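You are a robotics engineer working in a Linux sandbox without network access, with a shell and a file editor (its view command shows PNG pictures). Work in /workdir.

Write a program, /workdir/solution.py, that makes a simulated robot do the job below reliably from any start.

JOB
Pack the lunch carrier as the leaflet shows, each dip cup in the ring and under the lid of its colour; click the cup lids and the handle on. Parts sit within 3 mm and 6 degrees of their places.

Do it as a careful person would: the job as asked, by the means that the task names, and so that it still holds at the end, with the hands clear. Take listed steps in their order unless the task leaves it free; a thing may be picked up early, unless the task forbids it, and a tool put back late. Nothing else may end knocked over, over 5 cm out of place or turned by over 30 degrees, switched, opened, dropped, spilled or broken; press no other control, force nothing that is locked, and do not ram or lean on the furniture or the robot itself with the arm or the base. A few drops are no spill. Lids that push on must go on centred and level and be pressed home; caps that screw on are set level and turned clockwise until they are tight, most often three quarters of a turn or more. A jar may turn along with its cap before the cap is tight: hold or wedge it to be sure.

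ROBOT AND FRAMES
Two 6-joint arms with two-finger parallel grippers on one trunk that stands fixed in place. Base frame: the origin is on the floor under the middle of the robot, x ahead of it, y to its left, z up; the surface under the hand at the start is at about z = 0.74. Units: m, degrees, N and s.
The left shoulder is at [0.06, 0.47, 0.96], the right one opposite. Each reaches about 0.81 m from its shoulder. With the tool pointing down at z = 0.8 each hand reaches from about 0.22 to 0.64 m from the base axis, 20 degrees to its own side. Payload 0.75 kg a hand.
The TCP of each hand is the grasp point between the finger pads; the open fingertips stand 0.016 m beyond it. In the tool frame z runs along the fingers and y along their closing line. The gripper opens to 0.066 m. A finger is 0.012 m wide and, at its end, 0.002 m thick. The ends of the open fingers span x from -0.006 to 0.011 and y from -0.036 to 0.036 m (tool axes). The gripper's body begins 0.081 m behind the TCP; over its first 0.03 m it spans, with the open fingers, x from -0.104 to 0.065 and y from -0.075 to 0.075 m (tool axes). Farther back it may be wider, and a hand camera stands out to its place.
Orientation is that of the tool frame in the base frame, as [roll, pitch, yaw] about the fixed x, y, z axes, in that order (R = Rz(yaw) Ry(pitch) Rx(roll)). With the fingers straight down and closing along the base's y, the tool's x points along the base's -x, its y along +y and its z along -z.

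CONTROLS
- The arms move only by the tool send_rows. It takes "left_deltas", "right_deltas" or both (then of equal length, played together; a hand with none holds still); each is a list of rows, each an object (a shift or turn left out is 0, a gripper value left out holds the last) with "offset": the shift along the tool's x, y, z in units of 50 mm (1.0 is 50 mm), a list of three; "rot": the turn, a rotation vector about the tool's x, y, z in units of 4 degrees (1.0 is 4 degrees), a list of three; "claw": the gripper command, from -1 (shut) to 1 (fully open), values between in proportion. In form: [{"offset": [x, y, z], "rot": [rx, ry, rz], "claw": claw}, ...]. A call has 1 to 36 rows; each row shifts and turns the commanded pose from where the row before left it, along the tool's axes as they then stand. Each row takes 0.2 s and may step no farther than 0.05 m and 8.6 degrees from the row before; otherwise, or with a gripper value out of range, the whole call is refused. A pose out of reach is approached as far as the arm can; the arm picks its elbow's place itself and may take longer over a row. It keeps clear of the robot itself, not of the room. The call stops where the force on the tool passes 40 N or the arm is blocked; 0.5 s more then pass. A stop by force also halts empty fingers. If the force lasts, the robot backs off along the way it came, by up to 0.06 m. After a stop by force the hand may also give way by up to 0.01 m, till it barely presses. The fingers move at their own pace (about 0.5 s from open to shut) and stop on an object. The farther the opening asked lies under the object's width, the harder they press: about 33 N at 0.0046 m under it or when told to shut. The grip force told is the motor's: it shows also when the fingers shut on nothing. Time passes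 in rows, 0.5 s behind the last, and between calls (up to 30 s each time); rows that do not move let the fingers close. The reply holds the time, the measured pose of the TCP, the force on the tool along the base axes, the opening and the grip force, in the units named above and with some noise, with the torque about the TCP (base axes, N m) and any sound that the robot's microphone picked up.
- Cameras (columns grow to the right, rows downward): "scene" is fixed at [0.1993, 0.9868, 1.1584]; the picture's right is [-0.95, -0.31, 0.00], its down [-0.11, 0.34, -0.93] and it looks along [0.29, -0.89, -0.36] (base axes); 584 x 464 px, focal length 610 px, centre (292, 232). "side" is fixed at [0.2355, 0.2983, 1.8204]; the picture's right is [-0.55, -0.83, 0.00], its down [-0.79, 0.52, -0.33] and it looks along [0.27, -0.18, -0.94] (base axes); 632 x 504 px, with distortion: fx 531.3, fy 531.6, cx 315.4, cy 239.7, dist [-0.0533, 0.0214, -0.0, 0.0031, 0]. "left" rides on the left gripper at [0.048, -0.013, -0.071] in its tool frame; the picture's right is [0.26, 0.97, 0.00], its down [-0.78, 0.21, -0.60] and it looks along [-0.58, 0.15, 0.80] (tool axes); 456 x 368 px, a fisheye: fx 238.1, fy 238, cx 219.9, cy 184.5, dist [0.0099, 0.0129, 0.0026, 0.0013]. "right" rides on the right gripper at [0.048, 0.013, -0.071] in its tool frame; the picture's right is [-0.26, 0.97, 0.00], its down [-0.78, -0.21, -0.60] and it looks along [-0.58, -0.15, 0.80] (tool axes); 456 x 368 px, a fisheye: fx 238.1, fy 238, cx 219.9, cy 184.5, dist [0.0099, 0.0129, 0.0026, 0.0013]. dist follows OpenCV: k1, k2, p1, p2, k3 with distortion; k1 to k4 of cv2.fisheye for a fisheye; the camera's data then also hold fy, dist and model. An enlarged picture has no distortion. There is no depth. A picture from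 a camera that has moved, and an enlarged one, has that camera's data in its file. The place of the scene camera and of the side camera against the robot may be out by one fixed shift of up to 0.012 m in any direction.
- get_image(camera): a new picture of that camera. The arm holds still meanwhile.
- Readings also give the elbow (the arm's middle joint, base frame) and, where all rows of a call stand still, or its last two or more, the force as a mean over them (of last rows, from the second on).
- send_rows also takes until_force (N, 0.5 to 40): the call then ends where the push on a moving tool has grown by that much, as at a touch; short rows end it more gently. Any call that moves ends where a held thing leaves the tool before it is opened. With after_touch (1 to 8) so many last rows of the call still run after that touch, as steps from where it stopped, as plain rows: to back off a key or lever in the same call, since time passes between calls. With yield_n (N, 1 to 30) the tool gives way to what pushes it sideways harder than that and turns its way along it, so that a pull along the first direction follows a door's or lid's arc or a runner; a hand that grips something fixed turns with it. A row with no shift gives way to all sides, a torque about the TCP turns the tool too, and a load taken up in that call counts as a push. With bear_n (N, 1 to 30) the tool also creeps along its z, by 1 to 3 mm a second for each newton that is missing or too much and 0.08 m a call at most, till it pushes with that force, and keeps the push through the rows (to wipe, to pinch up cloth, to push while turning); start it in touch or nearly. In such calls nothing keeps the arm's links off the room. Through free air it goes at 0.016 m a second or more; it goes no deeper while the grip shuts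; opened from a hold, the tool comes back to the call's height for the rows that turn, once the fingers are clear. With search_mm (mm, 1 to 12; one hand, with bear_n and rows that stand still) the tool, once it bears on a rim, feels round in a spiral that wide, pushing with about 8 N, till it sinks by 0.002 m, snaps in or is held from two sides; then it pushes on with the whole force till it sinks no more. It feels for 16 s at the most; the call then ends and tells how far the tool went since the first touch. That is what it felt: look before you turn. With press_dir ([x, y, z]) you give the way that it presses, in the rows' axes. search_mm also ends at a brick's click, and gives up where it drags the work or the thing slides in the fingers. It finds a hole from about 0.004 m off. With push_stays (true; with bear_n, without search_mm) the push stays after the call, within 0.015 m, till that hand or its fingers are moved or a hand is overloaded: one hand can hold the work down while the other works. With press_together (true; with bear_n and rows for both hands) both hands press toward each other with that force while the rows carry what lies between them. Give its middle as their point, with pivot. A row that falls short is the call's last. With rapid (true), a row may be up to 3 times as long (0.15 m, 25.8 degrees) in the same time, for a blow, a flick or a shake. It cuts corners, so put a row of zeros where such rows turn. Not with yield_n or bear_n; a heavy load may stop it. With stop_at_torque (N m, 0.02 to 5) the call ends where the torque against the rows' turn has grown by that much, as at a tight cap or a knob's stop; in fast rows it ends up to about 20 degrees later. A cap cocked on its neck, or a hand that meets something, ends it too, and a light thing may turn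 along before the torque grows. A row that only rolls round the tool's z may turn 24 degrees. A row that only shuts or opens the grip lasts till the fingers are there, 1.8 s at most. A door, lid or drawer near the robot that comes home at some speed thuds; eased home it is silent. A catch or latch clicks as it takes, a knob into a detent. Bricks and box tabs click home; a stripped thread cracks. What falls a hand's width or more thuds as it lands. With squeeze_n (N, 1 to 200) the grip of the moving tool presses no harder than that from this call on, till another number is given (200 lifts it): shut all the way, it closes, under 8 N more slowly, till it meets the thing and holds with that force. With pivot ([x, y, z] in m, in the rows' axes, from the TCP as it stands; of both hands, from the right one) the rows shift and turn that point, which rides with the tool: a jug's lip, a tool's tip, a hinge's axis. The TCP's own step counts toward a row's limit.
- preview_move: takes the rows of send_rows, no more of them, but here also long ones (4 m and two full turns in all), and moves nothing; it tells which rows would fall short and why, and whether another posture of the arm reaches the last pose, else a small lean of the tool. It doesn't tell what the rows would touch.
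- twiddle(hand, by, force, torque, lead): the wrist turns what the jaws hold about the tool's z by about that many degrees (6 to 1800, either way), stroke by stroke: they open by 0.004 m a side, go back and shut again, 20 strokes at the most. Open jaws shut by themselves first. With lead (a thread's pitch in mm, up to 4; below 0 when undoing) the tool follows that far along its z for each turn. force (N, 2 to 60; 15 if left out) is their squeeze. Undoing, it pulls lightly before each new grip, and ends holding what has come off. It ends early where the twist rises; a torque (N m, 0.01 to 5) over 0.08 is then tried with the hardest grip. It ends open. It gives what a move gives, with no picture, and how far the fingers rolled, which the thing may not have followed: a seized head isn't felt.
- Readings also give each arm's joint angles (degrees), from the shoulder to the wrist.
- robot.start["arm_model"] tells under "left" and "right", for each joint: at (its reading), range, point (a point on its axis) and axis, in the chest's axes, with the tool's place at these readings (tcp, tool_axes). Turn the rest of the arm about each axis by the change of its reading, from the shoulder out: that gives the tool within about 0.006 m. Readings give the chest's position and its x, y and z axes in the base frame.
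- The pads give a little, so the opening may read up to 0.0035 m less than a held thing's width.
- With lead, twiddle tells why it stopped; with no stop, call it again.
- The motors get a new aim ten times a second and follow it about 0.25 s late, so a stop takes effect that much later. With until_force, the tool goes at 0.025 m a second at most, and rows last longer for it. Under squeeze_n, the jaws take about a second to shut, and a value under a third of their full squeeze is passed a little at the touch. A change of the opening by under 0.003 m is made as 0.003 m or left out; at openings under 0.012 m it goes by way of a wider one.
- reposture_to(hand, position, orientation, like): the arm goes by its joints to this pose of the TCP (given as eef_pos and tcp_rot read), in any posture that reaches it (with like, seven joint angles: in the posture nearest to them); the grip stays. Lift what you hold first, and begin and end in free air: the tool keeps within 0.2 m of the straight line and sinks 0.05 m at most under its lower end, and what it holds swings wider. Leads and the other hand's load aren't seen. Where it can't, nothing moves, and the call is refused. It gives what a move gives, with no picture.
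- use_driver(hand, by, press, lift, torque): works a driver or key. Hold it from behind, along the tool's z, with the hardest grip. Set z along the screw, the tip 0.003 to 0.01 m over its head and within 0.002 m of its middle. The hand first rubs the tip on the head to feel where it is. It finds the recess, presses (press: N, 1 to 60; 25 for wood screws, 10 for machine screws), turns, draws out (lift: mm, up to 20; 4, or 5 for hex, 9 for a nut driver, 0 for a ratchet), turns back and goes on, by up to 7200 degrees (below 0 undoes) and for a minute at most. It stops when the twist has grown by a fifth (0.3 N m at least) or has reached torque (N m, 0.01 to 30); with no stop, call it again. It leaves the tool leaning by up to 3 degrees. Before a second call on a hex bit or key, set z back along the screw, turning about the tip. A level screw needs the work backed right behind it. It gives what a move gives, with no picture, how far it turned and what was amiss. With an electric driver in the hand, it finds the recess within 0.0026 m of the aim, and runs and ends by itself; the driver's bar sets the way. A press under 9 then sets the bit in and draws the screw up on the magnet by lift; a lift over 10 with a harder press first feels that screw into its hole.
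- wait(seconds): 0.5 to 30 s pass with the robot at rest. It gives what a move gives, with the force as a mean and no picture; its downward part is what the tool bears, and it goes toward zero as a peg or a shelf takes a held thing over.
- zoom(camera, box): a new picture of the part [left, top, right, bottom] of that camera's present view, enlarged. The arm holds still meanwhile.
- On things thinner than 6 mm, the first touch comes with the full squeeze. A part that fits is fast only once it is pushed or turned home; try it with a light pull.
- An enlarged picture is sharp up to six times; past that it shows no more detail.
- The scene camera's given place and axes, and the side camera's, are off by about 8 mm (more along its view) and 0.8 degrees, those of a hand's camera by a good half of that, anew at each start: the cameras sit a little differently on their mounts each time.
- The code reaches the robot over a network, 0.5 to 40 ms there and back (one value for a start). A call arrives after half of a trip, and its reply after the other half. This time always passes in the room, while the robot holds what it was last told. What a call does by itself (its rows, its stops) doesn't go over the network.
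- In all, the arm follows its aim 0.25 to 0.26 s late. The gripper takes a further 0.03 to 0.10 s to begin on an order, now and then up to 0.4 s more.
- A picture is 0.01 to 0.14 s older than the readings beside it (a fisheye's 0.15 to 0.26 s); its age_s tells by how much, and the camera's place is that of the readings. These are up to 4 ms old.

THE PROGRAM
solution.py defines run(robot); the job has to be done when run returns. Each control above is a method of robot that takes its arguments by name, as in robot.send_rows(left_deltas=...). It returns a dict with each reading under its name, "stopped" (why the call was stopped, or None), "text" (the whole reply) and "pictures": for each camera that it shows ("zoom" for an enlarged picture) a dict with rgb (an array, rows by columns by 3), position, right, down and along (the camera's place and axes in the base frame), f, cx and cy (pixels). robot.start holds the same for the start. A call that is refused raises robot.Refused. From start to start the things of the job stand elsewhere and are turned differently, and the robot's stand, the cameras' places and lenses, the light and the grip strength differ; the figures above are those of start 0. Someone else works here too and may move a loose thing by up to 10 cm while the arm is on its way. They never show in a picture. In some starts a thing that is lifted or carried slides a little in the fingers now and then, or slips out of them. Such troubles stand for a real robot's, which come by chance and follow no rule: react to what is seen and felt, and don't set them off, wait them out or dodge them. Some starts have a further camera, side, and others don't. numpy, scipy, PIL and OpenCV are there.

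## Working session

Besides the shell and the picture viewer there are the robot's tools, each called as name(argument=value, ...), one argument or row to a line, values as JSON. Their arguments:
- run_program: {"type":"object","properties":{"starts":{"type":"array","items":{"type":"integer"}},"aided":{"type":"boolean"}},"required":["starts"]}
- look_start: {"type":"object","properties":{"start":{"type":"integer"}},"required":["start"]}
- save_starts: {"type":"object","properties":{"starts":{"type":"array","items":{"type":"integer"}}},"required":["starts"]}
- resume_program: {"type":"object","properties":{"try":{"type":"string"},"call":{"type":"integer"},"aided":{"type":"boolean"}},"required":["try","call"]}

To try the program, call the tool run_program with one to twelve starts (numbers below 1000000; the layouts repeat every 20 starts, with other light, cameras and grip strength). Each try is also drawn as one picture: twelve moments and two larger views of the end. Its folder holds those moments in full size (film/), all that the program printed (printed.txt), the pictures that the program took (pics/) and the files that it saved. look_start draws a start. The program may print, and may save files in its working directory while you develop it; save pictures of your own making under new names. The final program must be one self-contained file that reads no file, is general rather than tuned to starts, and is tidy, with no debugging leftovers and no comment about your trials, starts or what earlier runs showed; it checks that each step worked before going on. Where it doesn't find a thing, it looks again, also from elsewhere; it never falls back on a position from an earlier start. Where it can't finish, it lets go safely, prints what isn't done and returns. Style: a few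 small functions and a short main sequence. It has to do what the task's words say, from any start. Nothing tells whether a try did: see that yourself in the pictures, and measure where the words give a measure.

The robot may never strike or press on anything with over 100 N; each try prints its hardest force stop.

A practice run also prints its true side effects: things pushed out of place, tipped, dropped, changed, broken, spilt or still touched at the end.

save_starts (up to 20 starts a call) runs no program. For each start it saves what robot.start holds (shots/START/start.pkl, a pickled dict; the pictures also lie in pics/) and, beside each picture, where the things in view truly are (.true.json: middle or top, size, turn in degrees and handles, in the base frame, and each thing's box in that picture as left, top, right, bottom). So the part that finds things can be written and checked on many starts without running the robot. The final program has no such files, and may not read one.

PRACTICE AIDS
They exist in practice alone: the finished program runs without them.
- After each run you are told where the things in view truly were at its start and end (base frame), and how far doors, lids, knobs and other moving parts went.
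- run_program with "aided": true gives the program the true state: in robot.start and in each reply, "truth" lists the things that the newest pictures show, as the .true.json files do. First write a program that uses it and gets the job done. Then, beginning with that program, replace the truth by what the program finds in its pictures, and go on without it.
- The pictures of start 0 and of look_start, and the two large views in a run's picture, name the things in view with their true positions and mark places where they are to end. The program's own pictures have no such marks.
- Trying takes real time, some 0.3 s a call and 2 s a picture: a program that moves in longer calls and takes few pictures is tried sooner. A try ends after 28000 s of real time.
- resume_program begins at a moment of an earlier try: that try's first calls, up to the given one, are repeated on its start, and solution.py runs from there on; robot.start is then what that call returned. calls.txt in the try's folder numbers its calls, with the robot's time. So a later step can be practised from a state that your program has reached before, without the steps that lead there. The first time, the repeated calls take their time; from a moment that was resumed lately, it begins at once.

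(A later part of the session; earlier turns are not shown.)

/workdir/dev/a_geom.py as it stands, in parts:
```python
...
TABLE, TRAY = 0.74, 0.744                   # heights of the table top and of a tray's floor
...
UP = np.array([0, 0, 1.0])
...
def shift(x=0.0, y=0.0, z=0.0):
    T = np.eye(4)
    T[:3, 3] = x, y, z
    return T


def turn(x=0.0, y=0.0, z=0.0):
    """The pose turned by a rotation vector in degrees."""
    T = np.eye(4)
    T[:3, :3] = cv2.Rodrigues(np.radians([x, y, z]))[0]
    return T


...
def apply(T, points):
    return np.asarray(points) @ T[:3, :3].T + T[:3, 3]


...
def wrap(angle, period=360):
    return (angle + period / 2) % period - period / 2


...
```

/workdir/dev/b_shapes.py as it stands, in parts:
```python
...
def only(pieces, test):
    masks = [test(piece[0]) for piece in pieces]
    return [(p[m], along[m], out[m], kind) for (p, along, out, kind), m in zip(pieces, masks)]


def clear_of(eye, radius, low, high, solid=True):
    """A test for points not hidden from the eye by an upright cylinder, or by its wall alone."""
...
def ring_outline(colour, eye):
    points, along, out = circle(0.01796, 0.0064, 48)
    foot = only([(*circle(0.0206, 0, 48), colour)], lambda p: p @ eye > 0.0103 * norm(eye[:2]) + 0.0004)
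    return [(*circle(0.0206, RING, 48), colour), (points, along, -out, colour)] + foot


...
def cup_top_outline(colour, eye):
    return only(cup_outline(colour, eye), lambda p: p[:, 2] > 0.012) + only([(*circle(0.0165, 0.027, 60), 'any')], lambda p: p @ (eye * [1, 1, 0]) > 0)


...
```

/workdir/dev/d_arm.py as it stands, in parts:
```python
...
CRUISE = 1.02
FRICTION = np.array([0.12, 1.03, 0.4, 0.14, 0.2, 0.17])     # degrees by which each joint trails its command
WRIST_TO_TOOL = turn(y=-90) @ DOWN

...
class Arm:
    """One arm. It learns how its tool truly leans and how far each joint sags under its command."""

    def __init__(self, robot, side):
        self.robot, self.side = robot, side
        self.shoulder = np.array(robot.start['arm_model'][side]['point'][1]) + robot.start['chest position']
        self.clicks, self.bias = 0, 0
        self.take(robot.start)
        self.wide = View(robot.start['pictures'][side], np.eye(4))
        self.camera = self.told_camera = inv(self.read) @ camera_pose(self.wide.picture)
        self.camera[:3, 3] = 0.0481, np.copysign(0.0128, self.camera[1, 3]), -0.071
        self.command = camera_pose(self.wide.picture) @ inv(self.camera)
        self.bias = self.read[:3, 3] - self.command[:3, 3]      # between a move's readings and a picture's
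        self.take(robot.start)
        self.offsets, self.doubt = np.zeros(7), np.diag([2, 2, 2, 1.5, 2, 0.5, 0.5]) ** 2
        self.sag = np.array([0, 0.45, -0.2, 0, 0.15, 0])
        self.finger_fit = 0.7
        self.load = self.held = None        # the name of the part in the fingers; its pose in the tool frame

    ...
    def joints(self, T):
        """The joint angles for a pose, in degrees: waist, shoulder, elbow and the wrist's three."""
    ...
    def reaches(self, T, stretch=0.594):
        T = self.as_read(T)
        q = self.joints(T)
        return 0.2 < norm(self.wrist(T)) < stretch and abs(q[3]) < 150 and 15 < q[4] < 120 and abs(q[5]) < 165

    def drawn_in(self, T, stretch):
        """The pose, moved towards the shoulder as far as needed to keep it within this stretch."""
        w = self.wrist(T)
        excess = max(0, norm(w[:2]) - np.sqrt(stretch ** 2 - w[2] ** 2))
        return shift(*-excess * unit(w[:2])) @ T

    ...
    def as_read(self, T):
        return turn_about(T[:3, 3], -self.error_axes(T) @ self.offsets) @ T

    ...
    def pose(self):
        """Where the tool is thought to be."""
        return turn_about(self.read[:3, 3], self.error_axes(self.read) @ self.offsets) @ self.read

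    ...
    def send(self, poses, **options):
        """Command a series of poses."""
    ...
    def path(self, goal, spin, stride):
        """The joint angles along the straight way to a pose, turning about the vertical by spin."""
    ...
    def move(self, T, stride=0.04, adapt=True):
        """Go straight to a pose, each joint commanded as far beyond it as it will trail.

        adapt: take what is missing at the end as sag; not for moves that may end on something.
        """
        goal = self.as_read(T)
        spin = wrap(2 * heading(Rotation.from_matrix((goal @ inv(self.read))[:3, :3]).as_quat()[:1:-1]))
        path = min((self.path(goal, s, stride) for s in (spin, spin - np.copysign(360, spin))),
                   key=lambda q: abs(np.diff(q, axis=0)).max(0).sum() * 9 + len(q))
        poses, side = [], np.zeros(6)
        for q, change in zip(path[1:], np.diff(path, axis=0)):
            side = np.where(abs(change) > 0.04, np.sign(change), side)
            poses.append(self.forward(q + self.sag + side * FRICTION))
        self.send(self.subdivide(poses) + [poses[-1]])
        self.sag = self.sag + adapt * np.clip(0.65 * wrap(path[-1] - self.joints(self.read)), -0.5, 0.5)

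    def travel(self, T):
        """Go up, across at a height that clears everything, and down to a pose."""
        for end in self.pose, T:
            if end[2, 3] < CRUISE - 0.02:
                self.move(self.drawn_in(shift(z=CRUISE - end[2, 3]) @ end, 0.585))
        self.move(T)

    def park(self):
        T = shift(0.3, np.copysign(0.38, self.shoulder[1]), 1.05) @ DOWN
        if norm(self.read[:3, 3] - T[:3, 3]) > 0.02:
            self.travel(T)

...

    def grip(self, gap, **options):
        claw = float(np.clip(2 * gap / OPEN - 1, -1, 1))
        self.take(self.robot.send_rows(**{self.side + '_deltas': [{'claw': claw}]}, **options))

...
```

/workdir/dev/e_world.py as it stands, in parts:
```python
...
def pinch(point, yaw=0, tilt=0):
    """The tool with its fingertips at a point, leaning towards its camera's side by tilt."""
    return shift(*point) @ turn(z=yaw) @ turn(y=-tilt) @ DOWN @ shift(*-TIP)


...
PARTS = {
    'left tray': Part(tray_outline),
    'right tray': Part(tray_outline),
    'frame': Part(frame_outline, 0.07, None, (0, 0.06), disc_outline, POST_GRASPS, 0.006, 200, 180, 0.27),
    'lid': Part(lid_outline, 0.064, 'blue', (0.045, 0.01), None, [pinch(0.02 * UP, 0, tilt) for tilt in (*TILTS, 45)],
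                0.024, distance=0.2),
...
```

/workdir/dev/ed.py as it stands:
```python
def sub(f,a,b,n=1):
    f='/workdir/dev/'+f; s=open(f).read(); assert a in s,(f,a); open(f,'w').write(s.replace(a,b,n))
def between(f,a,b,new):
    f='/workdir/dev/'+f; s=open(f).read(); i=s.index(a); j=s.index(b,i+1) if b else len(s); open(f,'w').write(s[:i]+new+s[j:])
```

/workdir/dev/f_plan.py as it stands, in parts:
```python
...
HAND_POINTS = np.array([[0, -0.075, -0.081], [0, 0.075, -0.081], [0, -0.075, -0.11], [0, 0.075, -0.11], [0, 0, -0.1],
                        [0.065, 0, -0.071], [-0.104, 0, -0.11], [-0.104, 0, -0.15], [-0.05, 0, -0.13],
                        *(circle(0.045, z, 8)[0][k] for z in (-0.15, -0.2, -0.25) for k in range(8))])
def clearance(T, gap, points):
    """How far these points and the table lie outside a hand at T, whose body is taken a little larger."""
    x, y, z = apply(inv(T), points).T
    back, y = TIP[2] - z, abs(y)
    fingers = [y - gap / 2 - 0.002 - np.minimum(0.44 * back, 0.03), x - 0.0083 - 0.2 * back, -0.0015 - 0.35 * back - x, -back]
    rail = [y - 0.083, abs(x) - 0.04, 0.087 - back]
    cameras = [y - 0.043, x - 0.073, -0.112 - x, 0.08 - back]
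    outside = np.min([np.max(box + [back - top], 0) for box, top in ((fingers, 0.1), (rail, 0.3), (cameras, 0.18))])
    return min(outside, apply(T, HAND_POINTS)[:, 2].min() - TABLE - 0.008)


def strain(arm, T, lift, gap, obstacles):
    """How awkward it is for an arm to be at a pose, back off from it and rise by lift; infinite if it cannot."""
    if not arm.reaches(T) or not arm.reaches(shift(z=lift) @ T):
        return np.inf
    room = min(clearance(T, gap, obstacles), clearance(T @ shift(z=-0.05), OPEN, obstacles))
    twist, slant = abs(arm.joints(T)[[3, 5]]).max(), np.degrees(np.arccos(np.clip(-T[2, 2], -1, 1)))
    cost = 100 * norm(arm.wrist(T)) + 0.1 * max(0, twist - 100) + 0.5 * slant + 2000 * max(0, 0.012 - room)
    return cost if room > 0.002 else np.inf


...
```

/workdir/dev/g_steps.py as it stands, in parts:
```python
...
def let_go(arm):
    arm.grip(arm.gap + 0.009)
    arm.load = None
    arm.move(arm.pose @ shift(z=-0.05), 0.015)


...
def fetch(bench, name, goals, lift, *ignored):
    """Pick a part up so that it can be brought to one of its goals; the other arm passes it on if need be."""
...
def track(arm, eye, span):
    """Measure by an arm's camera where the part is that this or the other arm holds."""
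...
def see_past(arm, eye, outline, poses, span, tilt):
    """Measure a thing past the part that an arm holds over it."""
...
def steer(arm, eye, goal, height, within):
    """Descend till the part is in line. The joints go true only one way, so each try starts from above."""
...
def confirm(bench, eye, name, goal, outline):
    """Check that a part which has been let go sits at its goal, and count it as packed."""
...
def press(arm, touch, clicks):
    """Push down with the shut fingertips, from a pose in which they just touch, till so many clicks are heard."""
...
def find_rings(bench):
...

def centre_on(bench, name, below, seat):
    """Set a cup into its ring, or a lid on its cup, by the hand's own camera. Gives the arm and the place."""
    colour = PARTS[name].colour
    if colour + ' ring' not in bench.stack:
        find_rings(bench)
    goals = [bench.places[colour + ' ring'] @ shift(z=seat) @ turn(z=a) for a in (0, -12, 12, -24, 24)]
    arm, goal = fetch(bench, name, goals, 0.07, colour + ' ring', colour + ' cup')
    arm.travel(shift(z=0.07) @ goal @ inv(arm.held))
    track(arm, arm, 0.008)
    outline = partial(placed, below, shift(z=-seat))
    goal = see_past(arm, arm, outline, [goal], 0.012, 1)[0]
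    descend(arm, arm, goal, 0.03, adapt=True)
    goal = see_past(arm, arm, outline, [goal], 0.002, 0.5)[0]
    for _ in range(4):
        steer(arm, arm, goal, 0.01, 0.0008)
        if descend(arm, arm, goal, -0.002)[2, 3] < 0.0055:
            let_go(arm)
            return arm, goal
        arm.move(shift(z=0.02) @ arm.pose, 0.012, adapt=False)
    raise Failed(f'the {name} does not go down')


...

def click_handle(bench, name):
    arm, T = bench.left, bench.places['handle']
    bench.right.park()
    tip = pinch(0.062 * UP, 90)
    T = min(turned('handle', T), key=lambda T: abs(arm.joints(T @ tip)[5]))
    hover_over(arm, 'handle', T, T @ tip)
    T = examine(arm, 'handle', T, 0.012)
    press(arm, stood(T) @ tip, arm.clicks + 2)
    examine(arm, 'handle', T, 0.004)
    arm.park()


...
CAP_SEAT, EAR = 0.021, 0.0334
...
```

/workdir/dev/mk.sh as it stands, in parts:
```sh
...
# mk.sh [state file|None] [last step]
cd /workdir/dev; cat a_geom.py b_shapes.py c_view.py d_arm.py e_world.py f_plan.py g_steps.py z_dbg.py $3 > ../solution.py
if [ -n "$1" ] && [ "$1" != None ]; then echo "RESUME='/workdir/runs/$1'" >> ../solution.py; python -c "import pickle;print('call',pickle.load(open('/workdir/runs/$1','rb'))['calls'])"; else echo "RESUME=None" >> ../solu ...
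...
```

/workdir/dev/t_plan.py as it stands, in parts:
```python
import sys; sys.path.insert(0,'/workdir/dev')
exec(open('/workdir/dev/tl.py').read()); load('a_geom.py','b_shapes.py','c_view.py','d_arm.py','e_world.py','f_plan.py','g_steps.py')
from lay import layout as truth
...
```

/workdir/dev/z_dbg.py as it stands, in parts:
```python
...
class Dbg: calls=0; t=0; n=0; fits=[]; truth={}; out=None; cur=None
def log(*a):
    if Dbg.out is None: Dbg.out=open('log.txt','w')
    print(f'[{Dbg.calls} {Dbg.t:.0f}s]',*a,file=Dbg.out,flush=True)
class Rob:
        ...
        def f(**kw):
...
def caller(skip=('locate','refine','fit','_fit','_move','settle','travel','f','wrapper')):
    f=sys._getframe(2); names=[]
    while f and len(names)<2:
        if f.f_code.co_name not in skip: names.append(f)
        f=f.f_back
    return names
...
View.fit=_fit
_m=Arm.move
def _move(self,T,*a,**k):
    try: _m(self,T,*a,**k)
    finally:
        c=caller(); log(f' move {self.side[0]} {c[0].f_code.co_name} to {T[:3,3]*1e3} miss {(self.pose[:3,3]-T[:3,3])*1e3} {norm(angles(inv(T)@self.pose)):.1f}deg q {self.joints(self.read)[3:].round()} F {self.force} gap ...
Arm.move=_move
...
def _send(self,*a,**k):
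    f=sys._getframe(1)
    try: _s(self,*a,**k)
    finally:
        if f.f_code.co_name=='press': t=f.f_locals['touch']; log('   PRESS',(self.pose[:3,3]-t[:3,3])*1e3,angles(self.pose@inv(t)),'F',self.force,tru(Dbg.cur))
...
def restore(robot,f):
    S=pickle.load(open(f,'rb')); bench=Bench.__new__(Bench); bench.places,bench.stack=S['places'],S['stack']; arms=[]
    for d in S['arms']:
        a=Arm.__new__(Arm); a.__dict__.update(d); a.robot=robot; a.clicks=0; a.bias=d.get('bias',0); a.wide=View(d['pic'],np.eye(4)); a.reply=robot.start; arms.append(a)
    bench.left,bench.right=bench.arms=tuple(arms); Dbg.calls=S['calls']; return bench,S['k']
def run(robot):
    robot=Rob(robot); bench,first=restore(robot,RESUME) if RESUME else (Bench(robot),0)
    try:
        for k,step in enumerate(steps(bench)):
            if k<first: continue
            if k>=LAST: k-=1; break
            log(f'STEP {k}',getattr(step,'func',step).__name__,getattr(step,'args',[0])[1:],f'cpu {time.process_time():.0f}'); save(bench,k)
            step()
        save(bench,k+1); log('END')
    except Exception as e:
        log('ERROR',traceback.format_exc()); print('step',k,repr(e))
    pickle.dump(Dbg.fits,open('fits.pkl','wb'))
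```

```bash
cd /workdir/dev
cat > /tmp/e.py <<'E'
import sys; sys.path.insert(0,'/workdir/dev')
from ed import *
sub('f_plan.py','''    return min(outside, apply(T, HAND_POINTS)[:, 2].min() - TABLE - 0.008)''','''    x, _, z = apply(T, HAND_POINTS).T
    return min(outside, z.min() - TABLE - 0.008, np.maximum(x - 0.18, z - 0.92).min())''')
sub('f_plan.py','How far these points and the table lie','How far these points, the table and the robot\'s base lie')
sub('f_plan.py','''    if not arm.reaches(T) or not arm.reaches(shift(z=lift) @ T):''','''    if not all(map(arm.reaches, (T, shift(z=lift) @ T, arm.above(T)))):''')
sub('d_arm.py','''and abs(q[3]) < 150 and 15 < q[4] < 120 and''','''and q[1] > 12 and abs(q[3]) < 150 and 15 < q[4] < 122 and''')
between('d_arm.py','    def travel','    def park','''    def above(self, T):
        """A pose over this one, at a height that clears everything."""
        return self.drawn_in(shift(z=max(0, CRUISE - T[2, 3])) @ T, 0.585)

    def travel(self, T):
        """Go up, across and down to a pose."""
        for end in self.pose, T:
            if end[2, 3] < CRUISE - 0.02:
                self.move(self.above(end))
        self.move(T)

''')
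sub('d_arm.py','FRICTION = np.array([0.12, 1.03, 0.4, 0.14, 0.2, 0.17])     # degrees by which each joint trails its command\n','')
sub('d_arm.py','''        self.sag = np.array([0, 0.45, -0.2, 0, 0.15, 0])
''','''        self.sag, self.friction = np.array([[0, 0.45, -0.2, 0, 0.15, 0], [0.15, 1.0, 0.45, 0.15, 0.2, 0.2]])
''')
sub('d_arm.py','side * FRICTION','side * self.friction')
sub('d_arm.py','''        self.sag = self.sag + adapt * np.clip(0.65 * wrap(path[-1] - self.joints(self.read)), -0.5, 0.5)
''','''        miss = adapt * np.clip(wrap(path[-1] - self.joints(self.read)), -0.8, 0.8)
        self.sag, self.friction = self.sag + 0.4 * miss, self.friction + 0.2 * side * miss
''')
sub('d_arm.py','how far each joint sags under its command','by how many degrees each joint trails its command')
between('g_steps.py','def centre_on','def click_handle','''def filled_ring_outline(colour, eye):
    return only(ring_outline(colour, eye), clear_of(eye, 0.017, 0, 0.027)) + cup_top_outline(colour, eye)


def centre_on(bench, name, wide, fine, seat):
    """Set a cup into its ring, or a lid on its cup, by the hand's own camera. Gives the arm and the place.

    wide, fine: outlines of what lies below, to find it and to measure it.
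    """
    colour = PARTS[name].colour
    if colour + ' ring' not in bench.stack:
        find_rings(bench)
    goals = [bench.places[colour + ' ring'] @ shift(z=seat) @ turn(z=a) for a in (0, -12, 12, -24, 24)]
    arm, goal = fetch(bench, name, goals, 0.07, colour + ' ring', colour + ' cup')
    arm.travel(shift(z=0.07) @ goal @ inv(arm.held))
    track(arm, arm, 0.008)
    for outline, span, height in (wide, 0.012, 0.03), (fine, 0.002, 0.01):
        below = partial(placed, partial(outline, colour), shift(z=-seat))
        goal[:3, 3] = see_past(arm, arm, below, [goal], span, 0.5)[0][:3, 3]
        steer(arm, arm, goal, height, span)
    arm.move(shift(z=-0.001) @ goal @ inv(arm.held), 0.006, adapt=False)
    arm.stir(0.0035)
    let_go(arm)
    return arm, goal


def seat_cup(bench, name):
    arm, goal = centre_on(bench, name, ring_outline, ring_outline, 0)
    confirm(bench, arm, name, goal, partial(cup_top_outline, PARTS[name].colour))


def cap_cup(bench, name):
    arm, goal = centre_on(bench, name, filled_ring_outline, cup_top_outline, CAP_SEAT)
    confirm(bench, arm, name, goal, PARTS[name].outline)
    press(arm, bench.places[name] @ pinch(0.0115 * UP, 0, 10), arm.clicks + 1)


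''')
sub('d_arm.py','''    def grip(self''','''    def stir(self, radius):
        """Circle twice, so that a part which bears on a rim slips into place."""
        self.send([turn(z=36 * k) @ shift(radius * min(1, k / 4, (28 - k) / 4)) @ turn(z=-36 * k) @ self.command for k in range(1, 29)])

    def grip(self''')
sub('z_dbg.py',"""_m=Arm.move
""","""_m=Arm.move; Dbg.moves=[]
""")
sub('z_dbg.py',"""        c=caller(); log(f' move""","""        Dbg.moves.append(dict(arm=self.side,load=self.load,a=a,k=k,q0=q0,goal=self.joints(self.as_read(T)),cmd=self.joints(self.command),q=self.joints(self.read),side=Dbg.side,call=Dbg.calls))
        if 'short by' in self.reply['text']: i=self.reply['text'].index('short by'); log('   SHORT',self.reply['text'][max(0,i-120):i+40].replace('\\n',' '))
        c=caller(); log(f' move""")
sub('z_dbg.py',"""    try: _m(self,T,*a,**k)""","""    q0=self.joints(self.read)
    try: _m(self,T,*a,**k)""")
sub('z_dbg.py',"""    f=sys._getframe(1)
""","""    f=sys._getframe(1); Dbg.side=f.f_locals.get('side')
""")
sub('z_dbg.py',"""    pickle.dump(Dbg.fits""","""    pickle.dump(Dbg.moves,open('moves.pkl','wb')); pickle.dump(Dbg.fits""")
sub('z_dbg.py',"a.bias=d.get('bias',0);","a.friction=d.get('friction',np.array([0.15, 1.0, 0.45, 0.15, 0.2, 0.2]));")
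E
python /tmp/e.py; ./mk.sh; cat t_plan.py | head -50; OMP_NUM_THREADS=1 python t_plan.py $(seq 0 9) > /tmp/a.txt & OMP_NUM_THREADS=1 python t_plan.py $(seq 10 19) > /tmp/b.txt; wait; cat /tmp/a.txt /tmp/b.txt | cut -c1-260
```

```text
import sys; sys.path.insert(0,'/workdir/dev')
exec(open('/workdir/dev/tl.py').read()); load('a_geom.py','b_shapes.py','c_view.py','d_arm.py','e_world.py','f_plan.py','g_steps.py')
from lay import layout as truth
TRUE={'left tray':'rice and adobo tray','right tray':'carrier lid tray','frame':'carrier frame','lid':'carrier lid','handle':'carrier handle','blue tin':'blue rice tin','red tin':'red adobo tin','yellow tin':'yellow dip tin',**{c+' cup':c+' dip cup' for c in COLOURS},**{c+' cap':c+' cup lid' for c in COLOURS}}
class R: pass
def bench_of(s):
    r=R(); r.start=pickle.load(open(f'/workdir/shots/{s}/start.pkl','rb')); b=Bench(r); D=truth(s)
    for n,t in TRUE.items():
        if t not in D: D[t]={**D['carrier lid tray']}; D[t]['centre']=np.add(D[t]['centre'],(0,.57,0))
        t=D[t]; T=shift(*t['centre'][:2],t['foot_top_z'][0])@turn(z=t['yaw'])
        if 'tray' in n: T=shift(*T[:3,3])
        if n=='handle' and t['tilt']>45: T=T@shift(y=-.022)@LYING
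        b.places[n]=T
    return b
def tl_(T): return np.degrees(np.arccos(np.clip(-T[2,2],-1,1)))
def pick_up(b,arm,name,st,g):
    b.last=(arm,name,st,g); p=obstacles(b,name); del b.places[name]
    out.append(f"{name[0]+name.split()[-1][:3]}:{arm.side[0].upper()}{tl_(st@g):.0f}({clearance(st@g,PARTS[name].width+.016,p)*1e3:.0f})")
def set_down(b,arm,goal):
    _,name,st,g=b.last; out[-1]+=f'->{goal[0,3]:.2f},{goal[1,3]:.2f}({clearance(goal@g,PARTS[name].width+.007,obstacles(b))*1e3:.0f})'; b.places[name]=goal
def bring(b,name,goals,lift,*ign,watch=False):
    arm,goal=fetch(b,name,goals,lift,*ign); g=b.last[3]; out[-1]+=f'{tl_(goal@g):.0f}({clearance(goal@g,PARTS[name].width+.007,obstacles(b,*ign))*1e3:.0f})'; b.places[name]=goal
    if watch:
        hand=np.concatenate([apply(T,HAND_POINTS) for T in (shift(z=lift)@goal@g,goal@g)]); T=lookout(b.other(arm),apply(b.places['frame'],.15*UP),hand)
        out[-1]+=f'w{clearance(T,OPEN,hand)*1e3:.0f}'
facing_out=lambda T:[T@turn(z=a) for a in (0,-12,12,-24,24)]
LID_SEAT,HANDLE_SEAT=SEATS['lid'],SEATS['handle']
def attempt(f,*a,**k):
    try: f(*a,**k)
    except Failed as e: out.append('!!'+str(e).upper())
if __name__=='__main__':
  for s in map(int,sys.argv[1:]):
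    t0=time.time(); b=bench_of(s); out=[]; attempt(place_frame,b,'frame'); print(s,*out); out=[]; F=b.places['frame']
    for n in list(SEATS)[:3]: attempt(bring,b,n,turned(n,F@shift(z=SEATS[n])),POST_TOP-SEATS[n]-.0334+.05,watch=True)
    print('   ',*out); keep=dict(b.places)
    for flip in 0,180:
        out=[]; b.places=dict(keep)
        for c,a in zip(COLOURS,(210,90,330)): b.places[c+' ring']=F@turn(z=a+flip)@shift(RING_CIRCLE,0,.104)
        for c in COLOURS: attempt(bring,b,c+' cup',facing_out(b.places[c+' ring']),.075,c+' ring')
        for c in COLOURS: attempt(bring,b,c+' cap',facing_out(b.places[c+' ring']@shift(z=CAP_SEAT)),.065,c+' ring',c+' cup')
        print('   ',*out)
    out=[]; attempt(bring,b,'lid',turned('lid',F@shift(z=LID_SEAT)),.06,watch=True); attempt(bring,b,'handle',turned('handle',F@shift(z=HANDLE_SEAT)),.06,watch=True)
    print('   ',*out,f'{time.time()-t0:.0f}s',flush=True)
0 ycap:R12(16)->0.36,0.09(13) ycap:L12(20)->0.51,0.40(12) gcap:R24(15)->0.36,0.09(12) gcap:L24(20)->0.53,0.55(9) ffra:L0(108)->0.40,0.11(81)
    btin:L0(26)0(17)w56 rtin:L0(49)0(17)w56 ytin:L12(20)12(25)w50
    rcup:L12(16)12(6) ycup:L24(14)24(10) gcup:L12(29)12(6) rcap:L12(19)12(7) ycap:L12(56)12(8) gcap:L12(19)12(7)
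    rcup:L12(16)12(6) ycup:L12(14)12(7) gcup:L12(29)12(6) rcap:L12(19)12(7) ycap:L12(56)12(8) gcap:L12(19)12(7)
    llid:R36(32)36(19)w57 hhan:R45(45)45(15)w56 25s
1 ycap:R12(12)->0.27,0.08(15) ycap:L12(21)->0.43,0.35(8) gcap:R12(33)->0.27,0.08(15) gcap:L24(15)->0.43,0.50(9) ffra:L0(115)->0.31,0.07(45)
    btin:L0(26)0(17)w56 rtin:L0(49)0(17)w56 ytin:R0(16)0(29)w56
    rcup:L12(12)12(6) ycup:L12(32)12(7) gcup:L12(30)12(6) rcap:L12(16)12(7) ycap:L12(63)12(8) gcap:L12(19)12(7)
    rcup:L12(12)12(6) ycup:L12(32)12(7) gcup:L12(30)12(6) rcap:L12(16)12(7) ycap:L12(63)12(8) gcap:L12(19)12(7)
    llid:R12(42)12(22)w44 hhan:R0(33)90(8)w125 32s
2 ycap:R12(8)->0.36,0.06(6) ycap:L24(12)->0.47,0.40(17) gcap:R24(10)->0.36,0.06(10) gcap:L24(12)->0.64,0.34(13) ffra:L0(113)->0.40,0.11(81)
    btin:L0(43)0(17)w56 rtin:L0(68)0(17)w56 ytin:L24(23)24(19)w57
    rcup:L24(12)24(5) ycup:L24(20)24(10) gcup:L12(33)12(6) rcap:L12(12)12(7) ycap:L12(48)12(8) gcap:L12(26)12(7)
    rcup:L24(12)24(6) ycup:L12(22)12(7) gcup:L12(33)12(6) rcap:L12(12)12(7) ycap:L12(48)12(8) gcap:L12(26)12(7)
    llid:R36(36)36(19)w57 hhan:R45(45)45(15)w56 23s
3 ycap:R12(14)->0.27,0.03(21) ycap:L12(21)->0.43,0.35(8) gcap:R12(14)->0.27,0.03(21) gcap:L24(15)->0.43,0.50(9) ffra:L0(85)->0.31,0.06(45)
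    btin:L0(26)0(17)w56 rtin:L0(49)0(17)w56 ytin:R0(16)0(29)w56
    rcup:L12(16)12(6) ycup:L12(12)12(7) gcup:L12(30)12(6) rcap:L12(16)12(7) ycap:L12(63)12(8) gcap:L12(19)12(7)
    rcup:L12(16)12(6) ycup:L12(12)12(7) gcup:L12(30)12(6) rcap:L12(16)12(7) ycap:L12(63)12(8) gcap:L12(19)12(7)
    llid:R12(34)12(22)w44 hhan:R15(55)15(20)w47 33s
4 ycap:R12(18)->0.31,0.01(17) ycap:L12(23)->0.37,0.29(24) gcap:R12(28)->0.31,0.01(17) gcap:L12(23)->0.48,0.36(17) ffra:L0(85)->0.35,0.06(45)
    btin:L0(24)0(17)w56 rtin:L0(56)0(17)w56 ytin:R0(16)0(29)w56
    rcup:L12(32)12(6) ycup:L24(27)24(10) gcup:L12(28)12(6) rcap:L12(15)12(7) ycap:L12(25)12(8) gcap:L12(69)12(7)
    rcup:L12(32)12(6) ycup:L12(20)12(7) gcup:L12(28)12(6) rcap:L12(15)12(7) ycap:L12(25)12(8) gcap:L12(69)12(7)
    llid:R24(47)24(20)w42 hhan:R45(43)45(15)w56 29s
5 ycap:R12(12)->0.36,0.03(15) ycap:L12(15)->0.53,0.35(16) gcap:R12(15)->0.36,0.03(15) gcap:L24(20)->0.53,0.50(9) ffra:L0(130)->0.40,0.07(77)
    btin:L0(26)0(17)w56 rtin:L0(49)0(17)w56 ytin:R24(21)24(16)w40
    rcup:L12(12)12(6) ycup:L24(28)24(10) gcup:L12(25)12(6) rcap:L12(12)12(7) ycap:L12(63)12(8) gcap:L12(19)12(7)
    rcup:L12(12)12(6) ycup:L12(39)12(7) gcup:L12(25)12(6) rcap:L12(12)12(7) ycap:L12(63)12(8) gcap:L12(19)12(7)
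    llid:R24(46)24(20)w42 hhan:R45(45)45(15)w56 24s
6 ycap:R12(15)->0.27,-0.00(21) ycap:L12(21)->0.43,0.25(8) gcap:R12(26)->0.27,-0.00(21) gcap:L24(15)->0.43,0.40(9) ffra:L0(115)->0.31,0.01(45)
    btin:L0(26)0(17)w56 rtin:L0(49)0(17)w56 ytin:R0(24)0(29)w56
    rcup:L12(20)12(6) ycup:L12(17)12(7) gcup:L12(21)12(6) rcap:L12(12)12(7) ycap:L12(59)12(8) gcap:L12(15)12(7)
    rcup:L12(20)12(6) ycup:L12(17)12(7) gcup:L12(21)12(6) rcap:L12(12)12(7) ycap:L12(59)12(8) gcap:L12(15)12(7)
    llid:R0(55)0(26)w44 hhan:R0(52)0(24)w46 36s
7 ycap:R12(12)->0.31,0.03(17) ycap:L12(34)->0.48,0.35(8) gcap:R12(28)->0.31,0.03(17) gcap:L24(34)->0.48,0.50(9) ffra:L0(115)->0.35,0.06(45)
    btin:L0(26)0(17)w56 rtin:L0(49)0(17)w56 ytin:R0(16)0(29)w56
    rcup:L12(26)12(6) ycup:L24(23)24(10) gcup:L12(25)12(6) rcap:L12(19)12(7) ycap:L12(63)12(8) gcap:L12(19)12(7)
    rcup:L12(26)12(6) ycup:L12(32)12(7) gcup:L12(25)12(6) rcap:L12(19)12(7) ycap:L12(63)12(8) gcap:L12(19)12(7)
    llid:R24(66)24(20)w42 hhan:R0(11)90(8)w125 30s
8 ycap:R12(11)->0.27,0.07(15) ycap:L12(21)->0.46,0.54(13) gcap:R12(19)->0.27,0.07(15) gcap:L12(21)->0.43,0.38(13) ffra:L0(87)->0.31,0.11(35)
    btin:L0(26)0(17)w56 rtin:L0(46)0(17)w56 ytin:L0(16)0(29)w57
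    rcup:L12(9)12(6) ycup:L12(17)12(7) gcup:L12(12)12(6) rcap:L12(45)12(7) ycap:L12(16)12(8) gcap:L12(60)12(7)
    rcup:L12(9)12(6) ycup:L12(17)12(7) gcup:L12(12)12(6) rcap:L12(45)12(7) ycap:L12(16)12(8) gcap:L12(60)12(7)
    llid:R24(55)24(20)w42 hhan:R30(52)30(16)w48 30s
9 ycap:R12(8)->0.31,0.07(18) ycap:L12(40)->0.48,0.40(16) gcap:R12(19)->0.31,0.07(18) gcap:L24(30)->0.48,0.55(9) ffra:L0(121)->0.35,0.11(45)
    btin:L0(26)0(17)w56 rtin:L0(49)0(17)w56 ytin:L12(22)12(25)w38
    rcup:L12(47)12(6) ycup:L24(16)24(10) gcup:L12(15)12(6) rcap:L12(16)12(7) ycap:L12(63)12(8) gcap:L12(19)12(7)
    rcup:L12(47)12(6) ycup:L12(19)12(7) gcup:L12(15)12(6) rcap:L12(16)12(7) ycap:L12(63)12(8) gcap:L12(19)12(7)
    llid:R36(36)36(19)w57 hhan:R45(45)45(15)w56 29s
10 ycap:R24(15)->0.31,0.13(19) ycap:L12(54)->0.48,0.46(8) gcap:R24(13)->0.31,0.13(19) gcap:L24(15)->0.48,0.60(9) ffra:L0(115)->0.35,0.16(45)
    btin:L0(26)0(17)w56 rtin:L0(49)0(17)w56 ytin:L0(16)0(29)w57
    rcup:L12(12)12(6) ycup:L12(18)12(7) gcup:L12(21)12(6) rcap:L12(25)12(7) ycap:L12(62)12(8) gcap:L12(19)12(7)
    rcup:L12(12)12(6) ycup:L12(18)12(7) gcup:L12(21)12(6) rcap:L12(25)12(7) ycap:L12(62)12(8) gcap:L12(19)12(7)
    llid:L45(14)45(18)w40 hhan:R45(45)45(15)w56 28s
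11 ycap:R12(14)->0.27,0.11(17) ycap:L12(21)->0.43,0.45(16) gcap:R12(13)->0.27,0.11(17) gcap:L24(15)->0.43,0.60(9) ffra:L0(113)->0.31,0.16(45)
    btin:L0(26)0(17)w56 rtin:L0(49)0(17)w56 ytin:L0(43)0(29)w38
    rcup:L12(21)12(6) ycup:L12(33)12(7) gcup:L12(25)12(6) rcap:L12(13)12(7) ycap:L12(62)12(8) gcap:L12(19)12(7)
    rcup:L12(21)12(6) ycup:L12(33)12(7) gcup:L12(25)12(6) rcap:L12(13)12(7) ycap:L12(62)12(8) gcap:L12(19)12(7)
    llid:L36(26)36(18)w53 hhan:R45(45)45(15)w56 30s
12 ycap:R12(8)->0.36,-0.00(36) ycap:L12(61)->0.53,0.30(8) gcap:R12(15)->0.36,-0.00(36) gcap:L12(61)->0.46,0.25(16) ffra:L12(116)->0.40,0.07(71)
    btin:L0(26)0(17)w56 rtin:L0(66)0(17)w56 ytin:R24(33)24(23)w59
    rcup:L12(25)12(6) ycup:L24(12)24(10) gcup:L12(16)12(6) rcap:L12(14)12(7) ycap:L24(21)24(10) gcap:L12(33)12(7)
    rcup:L12(25)12(6) ycup:L24(12)24(7) gcup:L12(16)12(6) rcap:L12(14)12(7) ycap:L12(26)12(8) gcap:L12(33)12(7)
    llid:R24(28)24(20)w42 hhan:R30(59)30(16)w48 28s
13 ycap:R24(17)->0.31,0.07(13) ycap:L12(10)->0.52,0.35(18) gcap:R24(12)->0.31,0.07(13) gcap:L24(12)->0.48,0.41(16) ffra:L0(113)->0.35,0.11(45)
    btin:L0(26)0(17)w56 rtin:L0(56)0(17)w56 ytin:L12(22)12(25)w38
    rcup:L12(10)12(6) ycup:L24(12)24(10) gcup:L12(11)12(6) rcap:L12(12)12(7) ycap:L12(25)12(8) gcap:L12(69)12(7)
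    rcup:L12(10)12(6) ycup:L12(13)12(7) gcup:L12(11)12(6) rcap:L12(12)12(7) ycap:L12(25)12(8) gcap:L12(69)12(7)
    llid:R36(50)36(19)w57 hhan:R0(45)90(9)w125 29s
14 ycap:R12(15)->0.29,0.07(23) ycap:L12(34)->0.47,0.54(14) gcap:R12(18)->0.29,0.07(23) gcap:L12(34)->0.44,0.43(12) ffra:L0(115)->0.34,0.11(45)
    btin:L0(24)0(17)w56 rtin:L0(57)0(17)w56 ytin:L12(21)12(25)w38
    rcup:L12(22)12(6) ycup:L12(19)12(7) gcup:L12(32)12(6) rcap:L12(17)12(7) ycap:L12(19)12(8) gcap:L12(64)12(7)
    rcup:L12(22)12(6) ycup:L12(19)12(7) gcup:L12(32)12(6) rcap:L12(17)12(7) ycap:L12(19)12(8) gcap:L12(64)12(7)
    llid:R24(48)24(20)w42 hhan:R0(65)90(9)w125 32s
15 ycap:R12(13)->0.28,0.10(11) ycap:L12(11)->0.43,0.35(8) gcap:R12(25)->0.28,0.10(11) gcap:L24(11)->0.43,0.50(9) ffra:L0(82)->0.31,0.06(45)
    btin:L0(26)0(17)w56 rtin:L0(49)0(17)w56 ytin:R0(16)0(29)w56
    rcup:L12(25)12(6) ycup:L24(27)24(10) gcup:L12(30)12(6) rcap:L12(16)12(7) ycap:L12(63)12(8) gcap:L12(19)12(7)
    rcup:L12(25)12(6) ycup:L12(31)12(7) gcup:L12(30)12(6) rcap:L12(16)12(7) ycap:L12(63)12(8) gcap:L12(19)12(7)
    llid:R12(55)12(22)w44 hhan:R0(34)90(8)w125 30s
16 ycap:R12(20)->0.36,0.03(20) ycap:L12(17)->0.53,0.35(16) gcap:R12(14)->0.36,0.03(20) gcap:L12(17)->0.40,0.34(6) ffra:L0(110)->0.40,0.07(81)
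    btin:L0(26)0(17)w56 rtin:L0(66)0(17)w56 ytin:R24(33)24(23)w59
    rcup:L12(20)12(6) ycup:L24(21)24(10) gcup:L12(25)12(6) rcap:L12(16)12(7) ycap:L12(47)12(8) gcap:L12(20)12(7)
    rcup:L12(20)12(6) ycup:L12(27)12(7) gcup:L12(25)12(6) rcap:L12(16)12(7) ycap:L12(47)12(8) gcap:L12(20)12(7)
    llid:R24(46)24(20)w42 hhan:R45(45)45(15)w56 24s
17 ycap:R12(16)->0.27,0.03(21) ycap:L12(21)->0.43,0.34(13) gcap:R12(17)->0.27,0.03(21) gcap:L12(21)->0.51,0.30(13) ffra:L0(76)->0.31,0.06(35)
    btin:L0(26)0(17)w56 rtin:L0(76)0(17)w56 ytin:R0(16)0(29)w56
    rcup:L12(12)12(6) ycup:L24(27)24(10) gcup:L12(16)12(6) rcap:L12(15)12(7) ycap:L12(60)12(8) gcap:L12(35)12(7)
    rcup:L12(12)12(6) ycup:L12(31)12(7) gcup:L12(16)12(6) rcap:L12(15)12(7) ycap:L12(60)12(8) gcap:L12(35)12(7)
    llid:R12(53)12(22)w44 hhan:R15(55)15(20)w47 35s
18 ycap:R12(19)->0.27,-0.03(16) ycap:L12(15)->0.43,0.30(8) gcap:R12(28)->0.27,-0.03(16) gcap:L36(12)->0.43,0.45(16) ffra:L0(103)->0.31,0.01(35)
    btin:L0(26)0(17)w56 rtin:L0(49)0(17)w56 ytin:R0(16)0(29)w56
    rcup:L12(11)12(6) ycup:L24(23)24(10) gcup:L12(30)12(6) rcap:L12(16)12(7) ycap:L12(59)12(8) gcap:L12(15)12(7)
    rcup:L12(11)12(6) ycup:L12(26)12(7) gcup:L12(30)12(6) rcap:L12(16)12(7) ycap:L12(59)12(8) gcap:L12(15)12(7)
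    llid:R0(61)0(26)w44 hhan:R0(33)0(24)w46 29s
19 ycap:R12(13)->0.27,0.11(17) ycap:L12(21)->0.43,0.45(16) gcap:R12(8)->0.27,0.11(17) gcap:L24(15)->0.43,0.60(9) ffra:L0(113)->0.31,0.16(45)
    btin:L0(26)0(17)w56 rtin:L0(49)0(17)w56 ytin:L0(43)0(29)w38
    rcup:L12(21)12(6) ycup:L12(12)12(7) gcup:L12(25)12(6) rcap:L12(15)12(7) ycap:L12(62)12(8) gcap:L12(19)12(7)
    rcup:L12(21)12(6) ycup:L12(12)12(7) gcup:L12(25)12(6) rcap:L12(15)12(7) ycap:L12(62)12(8) gcap:L12(19)12(7)
    llid:L36(26)36(18)w53 hhan:R0(72)90(9)w125 30s
```

run_program(
  starts=[0,1,2,3],
  aided=true,
)

```text
start 0: the program ran to its end; ended at 199 s after 119 calls; force stops 0; side effects: none; picture: runs/024_start0/film.png
truly, at the start (base frame, m): carrier frame middle [0.491, 0.145, 0.824], turned -113.0 degrees; blue rice tin middle [0.45, 0.48, 0.769], turned -90.0 degrees; red adobo tin middle [0.61, 0.48, 0.769], turned -90.0 degrees; yellow dip tin middle [0.433, -0.064, 0.769], turned 90.0 degrees; red dip cup middle [0.631, 0.297, 0.757], turned 140.0 degrees; yellow dip cup middle [0.386, 0.337, 0.757], turned 89.0 degrees; green dip cup middle [0.558, 0.357, 0.757], turned 140.0 degrees; carrier lid middle [0.595, -0.09, 0.759], turned 1.0 degrees; red cup lid middle [0.453, 0.353, 0.749], turned 71.0 degrees; yellow cup lid middle [0.6, -0.322, 0.745], turned 6.0 degrees; green cup lid middle [0.673, -0.237, 0.749], turned -16.0 degrees; carrier handle middle [0.475, -0.24, 0.775], turned 0.0 degrees; carrier lid tray middle [0.53, -0.14, 0.748], turned -90.0 degrees; rice and adobo tray middle [0.53, 0.43, 0.746], turned -90.0 degrees
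truly, at the end (base frame, m): carrier frame middle [0.556, 0.179, 0.824], turned -114.0 degrees; blue rice tin middle [0.451, 0.48, 0.769], turned -90.0 degrees; red adobo tin middle [0.611, 0.48, 0.769], turned -90.0 degrees; yellow dip tin middle [0.433, -0.064, 0.769], turned 90.0 degrees; red dip cup middle [0.631, 0.297, 0.757], turned 140.0 degrees; yellow dip cup middle [0.386, 0.337, 0.757], turned 89.0 degrees; green dip cup middle [0.558, 0.357, 0.757], turned 140.0 degrees; carrier lid middle [0.595, -0.09, 0.759], turned 1.0 degrees; red cup lid middle [0.453, 0.353, 0.749], turned 71.0 degrees; yellow cup lid middle [0.51, 0.389, 0.749], turned 4.0 degrees; green cup lid middle [0.531, 0.55, 0.749], turned -15.0 degrees; carrier handle middle [0.475, -0.24, 0.775], turned 0.0 degrees; rice and adobo tray middle [0.531, 0.43, 0.746], turned -90.0 degrees; lunch carrier leaflet middle [0.823, 0.131, 0.873], turned -91.0 degrees; carrier lid tray middle [0.53, -0.14, 0.748], turned -90.0 degrees
step 1 Failed('the frame has moved')

start 1: the program ran to its end; ended at 661 s after 450 calls; force stops 0; side effects: none; picture: runs/024_start1/film.png
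truly, at the start (base frame, m): carrier frame middle [0.486, 0.112, 0.824], turned -5.0 degrees; blue rice tin middle [0.35, 0.43, 0.769], turned -90.0 degrees; red adobo tin middle [0.51, 0.43, 0.769], turned -90.0 degrees; yellow dip tin middle [0.333, -0.108, 0.769], turned -84.0 degrees; red dip cup middle [0.572, 0.309, 0.757], turned 117.0 degrees; yellow dip cup middle [0.322, 0.306, 0.757], turned -108.0 degrees; green dip cup middle [0.465, 0.285, 0.757], turned -90.0 degrees; carrier lid middle [0.508, -0.125, 0.759], turned 83.0 degrees; red cup lid middle [0.397, 0.285, 0.749], turned -90.0 degrees; yellow cup lid middle [0.426, -0.373, 0.745], turned -71.0 degrees; green cup lid middle [0.543, -0.248, 0.749], turned -170.0 degrees; carrier handle middle [0.339, -0.294, 0.755], turned 118.0 degrees; carrier lid tray middle [0.43, -0.19, 0.748], turned -90.0 degrees; rice and adobo tray middle [0.43, 0.38, 0.746], turned -90.0 degrees
truly, at the end (base frame, m): carrier frame middle [0.282, 0.042, 0.824], turned 6.0 degrees; blue rice tin middle [0.281, 0.042, 0.772], turned -174.0 degrees; red adobo tin middle [0.282, 0.041, 0.817], turned -174.0 degrees; yellow dip tin middle [0.282, 0.041, 0.862], turned 6.0 degrees; red dip cup middle [0.256, 0.02, 0.858], turned -2.0 degrees; yellow dip cup middle [0.279, 0.074, 0.858], turned 21.0 degrees; green dip cup middle [0.314, 0.027, 0.858], turned -85.0 degrees; carrier lid middle [0.508, -0.125, 0.759], turned 84.0 degrees; red cup lid middle [0.256, 0.02, 0.871], turned 155.0 degrees; yellow cup lid middle [0.279, 0.074, 0.871], turned 16.0 degrees; green cup lid middle [0.318, 0.027, 0.874], turned 137.0 degrees; carrier handle middle [0.339, -0.294, 0.755], turned 118.0 degrees; carrier lid tray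 middle [0.43, -0.19, 0.748], turned -90.0 degrees; rice and adobo tray middle [0.432, 0.379, 0.746], turned -90.0 degrees; lunch carrier leaflet middle [0.722, 0.11, 0.873], turned -92.0 degrees
step 10 Failed('the green cap does not sit well')

start 2: the program ran to its end; ended at 99 s after 68 calls; force stops 0; side effects: none; picture: runs/024_start2/film.png
truly, at the start (base frame, m): carrier frame middle [0.455, 0.142, 0.824], turned -116.0 degrees; blue rice tin middle [0.427, 0.517, 0.769], turned 166.0 degrees; red adobo tin middle [0.61, 0.48, 0.769], turned -90.0 degrees; yellow dip tin middle [0.45, -0.095, 0.769], turned -90.0 degrees; red dip cup middle [0.725, 0.448, 0.754], turned 37.0 degrees; yellow dip cup middle [0.396, 0.341, 0.757], turned -180.0 degrees; green dip cup middle [0.565, 0.335, 0.757], turned -90.0 degrees; carrier lid middle [0.61, -0.09, 0.759], turned -90.0 degrees; red cup lid middle [0.496, 0.319, 0.749], turned -111.0 degrees; yellow cup lid middle [0.595, -0.238, 0.749], turned -90.0 degrees; green cup lid middle [0.65, -0.26, 0.749], turned 97.0 degrees; carrier handle middle [0.475, -0.24, 0.775], turned 0.0 degrees; carrier lid tray middle [0.53, -0.14, 0.748], turned -90.0 degrees
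truly, at the end (base frame, m): carrier frame middle [0.455, 0.142, 0.824], turned -116.0 degrees; blue rice tin middle [0.426, 0.515, 0.769], turned 166.0 degrees; red adobo tin middle [0.609, 0.479, 0.769], turned -90.0 degrees; yellow dip tin middle [0.45, -0.095, 0.769], turned -90.0 degrees; red dip cup middle [0.725, 0.448, 0.754], turned 37.0 degrees; yellow dip cup middle [0.396, 0.339, 0.757], turned -180.0 degrees; green dip cup middle [0.564, 0.333, 0.757], turned -90.0 degrees; carrier lid middle [0.61, -0.09, 0.759], turned -90.0 degrees; red cup lid middle [0.495, 0.317, 0.749], turned -111.0 degrees; yellow cup lid middle [0.469, 0.385, 0.749], turned 30.0 degrees; green cup lid middle [0.651, -0.259, 0.749], turned 98.0 degrees; carrier handle middle [0.476, -0.24, 0.775], turned 0.0 degrees; rice and adobo tray middle [0.529, 0.428, 0.746], turned -90.0 degrees; lunch carrier leaflet middle [0.808, 0.148, 0.873], turned -89.0 degrees
step 1 Failed('no arm can bring the green cap to its place')

start 3: the program ran to its end; ended at 47 s after 36 calls; force stops 0; side effects: none; picture: runs/024_start3/film.png
truly, at the start (base frame, m): carrier frame middle [0.397, 0.097, 0.824], turned -55.0 degrees; blue rice tin middle [0.35, 0.43, 0.769], turned -90.0 degrees; red adobo tin middle [0.51, 0.43, 0.769], turned -90.0 degrees; yellow dip tin middle [0.335, -0.166, 0.769], turned 87.0 degrees; red dip cup middle [0.56, 0.29, 0.757], turned 3.0 degrees; yellow dip cup middle [0.287, 0.267, 0.757], turned -143.0 degrees; green dip cup middle [0.465, 0.285, 0.757], turned -90.0 degrees; carrier lid middle [0.52, -0.106, 0.759], turned -83.0 degrees; red cup lid middle [0.397, 0.285, 0.749], turned -90.0 degrees; yellow cup lid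 middle [0.435, -0.377, 0.745], turned -77.0 degrees; green cup lid middle [0.568, -0.298, 0.749], turned -79.0 degrees; carrier handle middle [0.375, -0.29, 0.775], turned 0.0 degrees; carrier lid tray middle [0.43, -0.19, 0.748], turned -90.0 degrees; rice and adobo tray middle [0.43, 0.38, 0.746], turned -90.0 degrees; lunch carrier leaflet middle [0.716, 0.064, 0.873], turned -89.0 degrees
truly, at the end (base frame, m): carrier frame middle [0.397, 0.097, 0.824], turned -55.0 degrees; blue rice tin middle [0.35, 0.43, 0.769], turned -90.0 degrees; red adobo tin middle [0.51, 0.43, 0.769], turned -90.0 degrees; yellow dip tin middle [0.335, -0.166, 0.769], turned 87.0 degrees; red dip cup middle [0.56, 0.29, 0.757], turned 3.0 degrees; yellow dip cup middle [0.287, 0.267, 0.757], turned -143.0 degrees; green dip cup middle [0.465, 0.285, 0.757], turned -90.0 degrees; carrier lid middle [0.52, -0.106, 0.759], turned -83.0 degrees; red cup lid middle [0.397, 0.285, 0.749], turned -90.0 degrees; yellow cup lid middle [0.383, -0.389, 0.745], turned -76.0 degrees; green cup lid middle [0.568, -0.298, 0.749], turned -79.0 degrees; carrier handle middle [0.375, -0.29, 0.775], turned 0.0 degrees; carrier lid tray middle [0.43, -0.19, 0.748], turned -90.0 degrees; rice and adobo tray middle [0.43, 0.38, 0.746], turned -90.0 degrees
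step 1 Failed('the yellow cap has moved')
```

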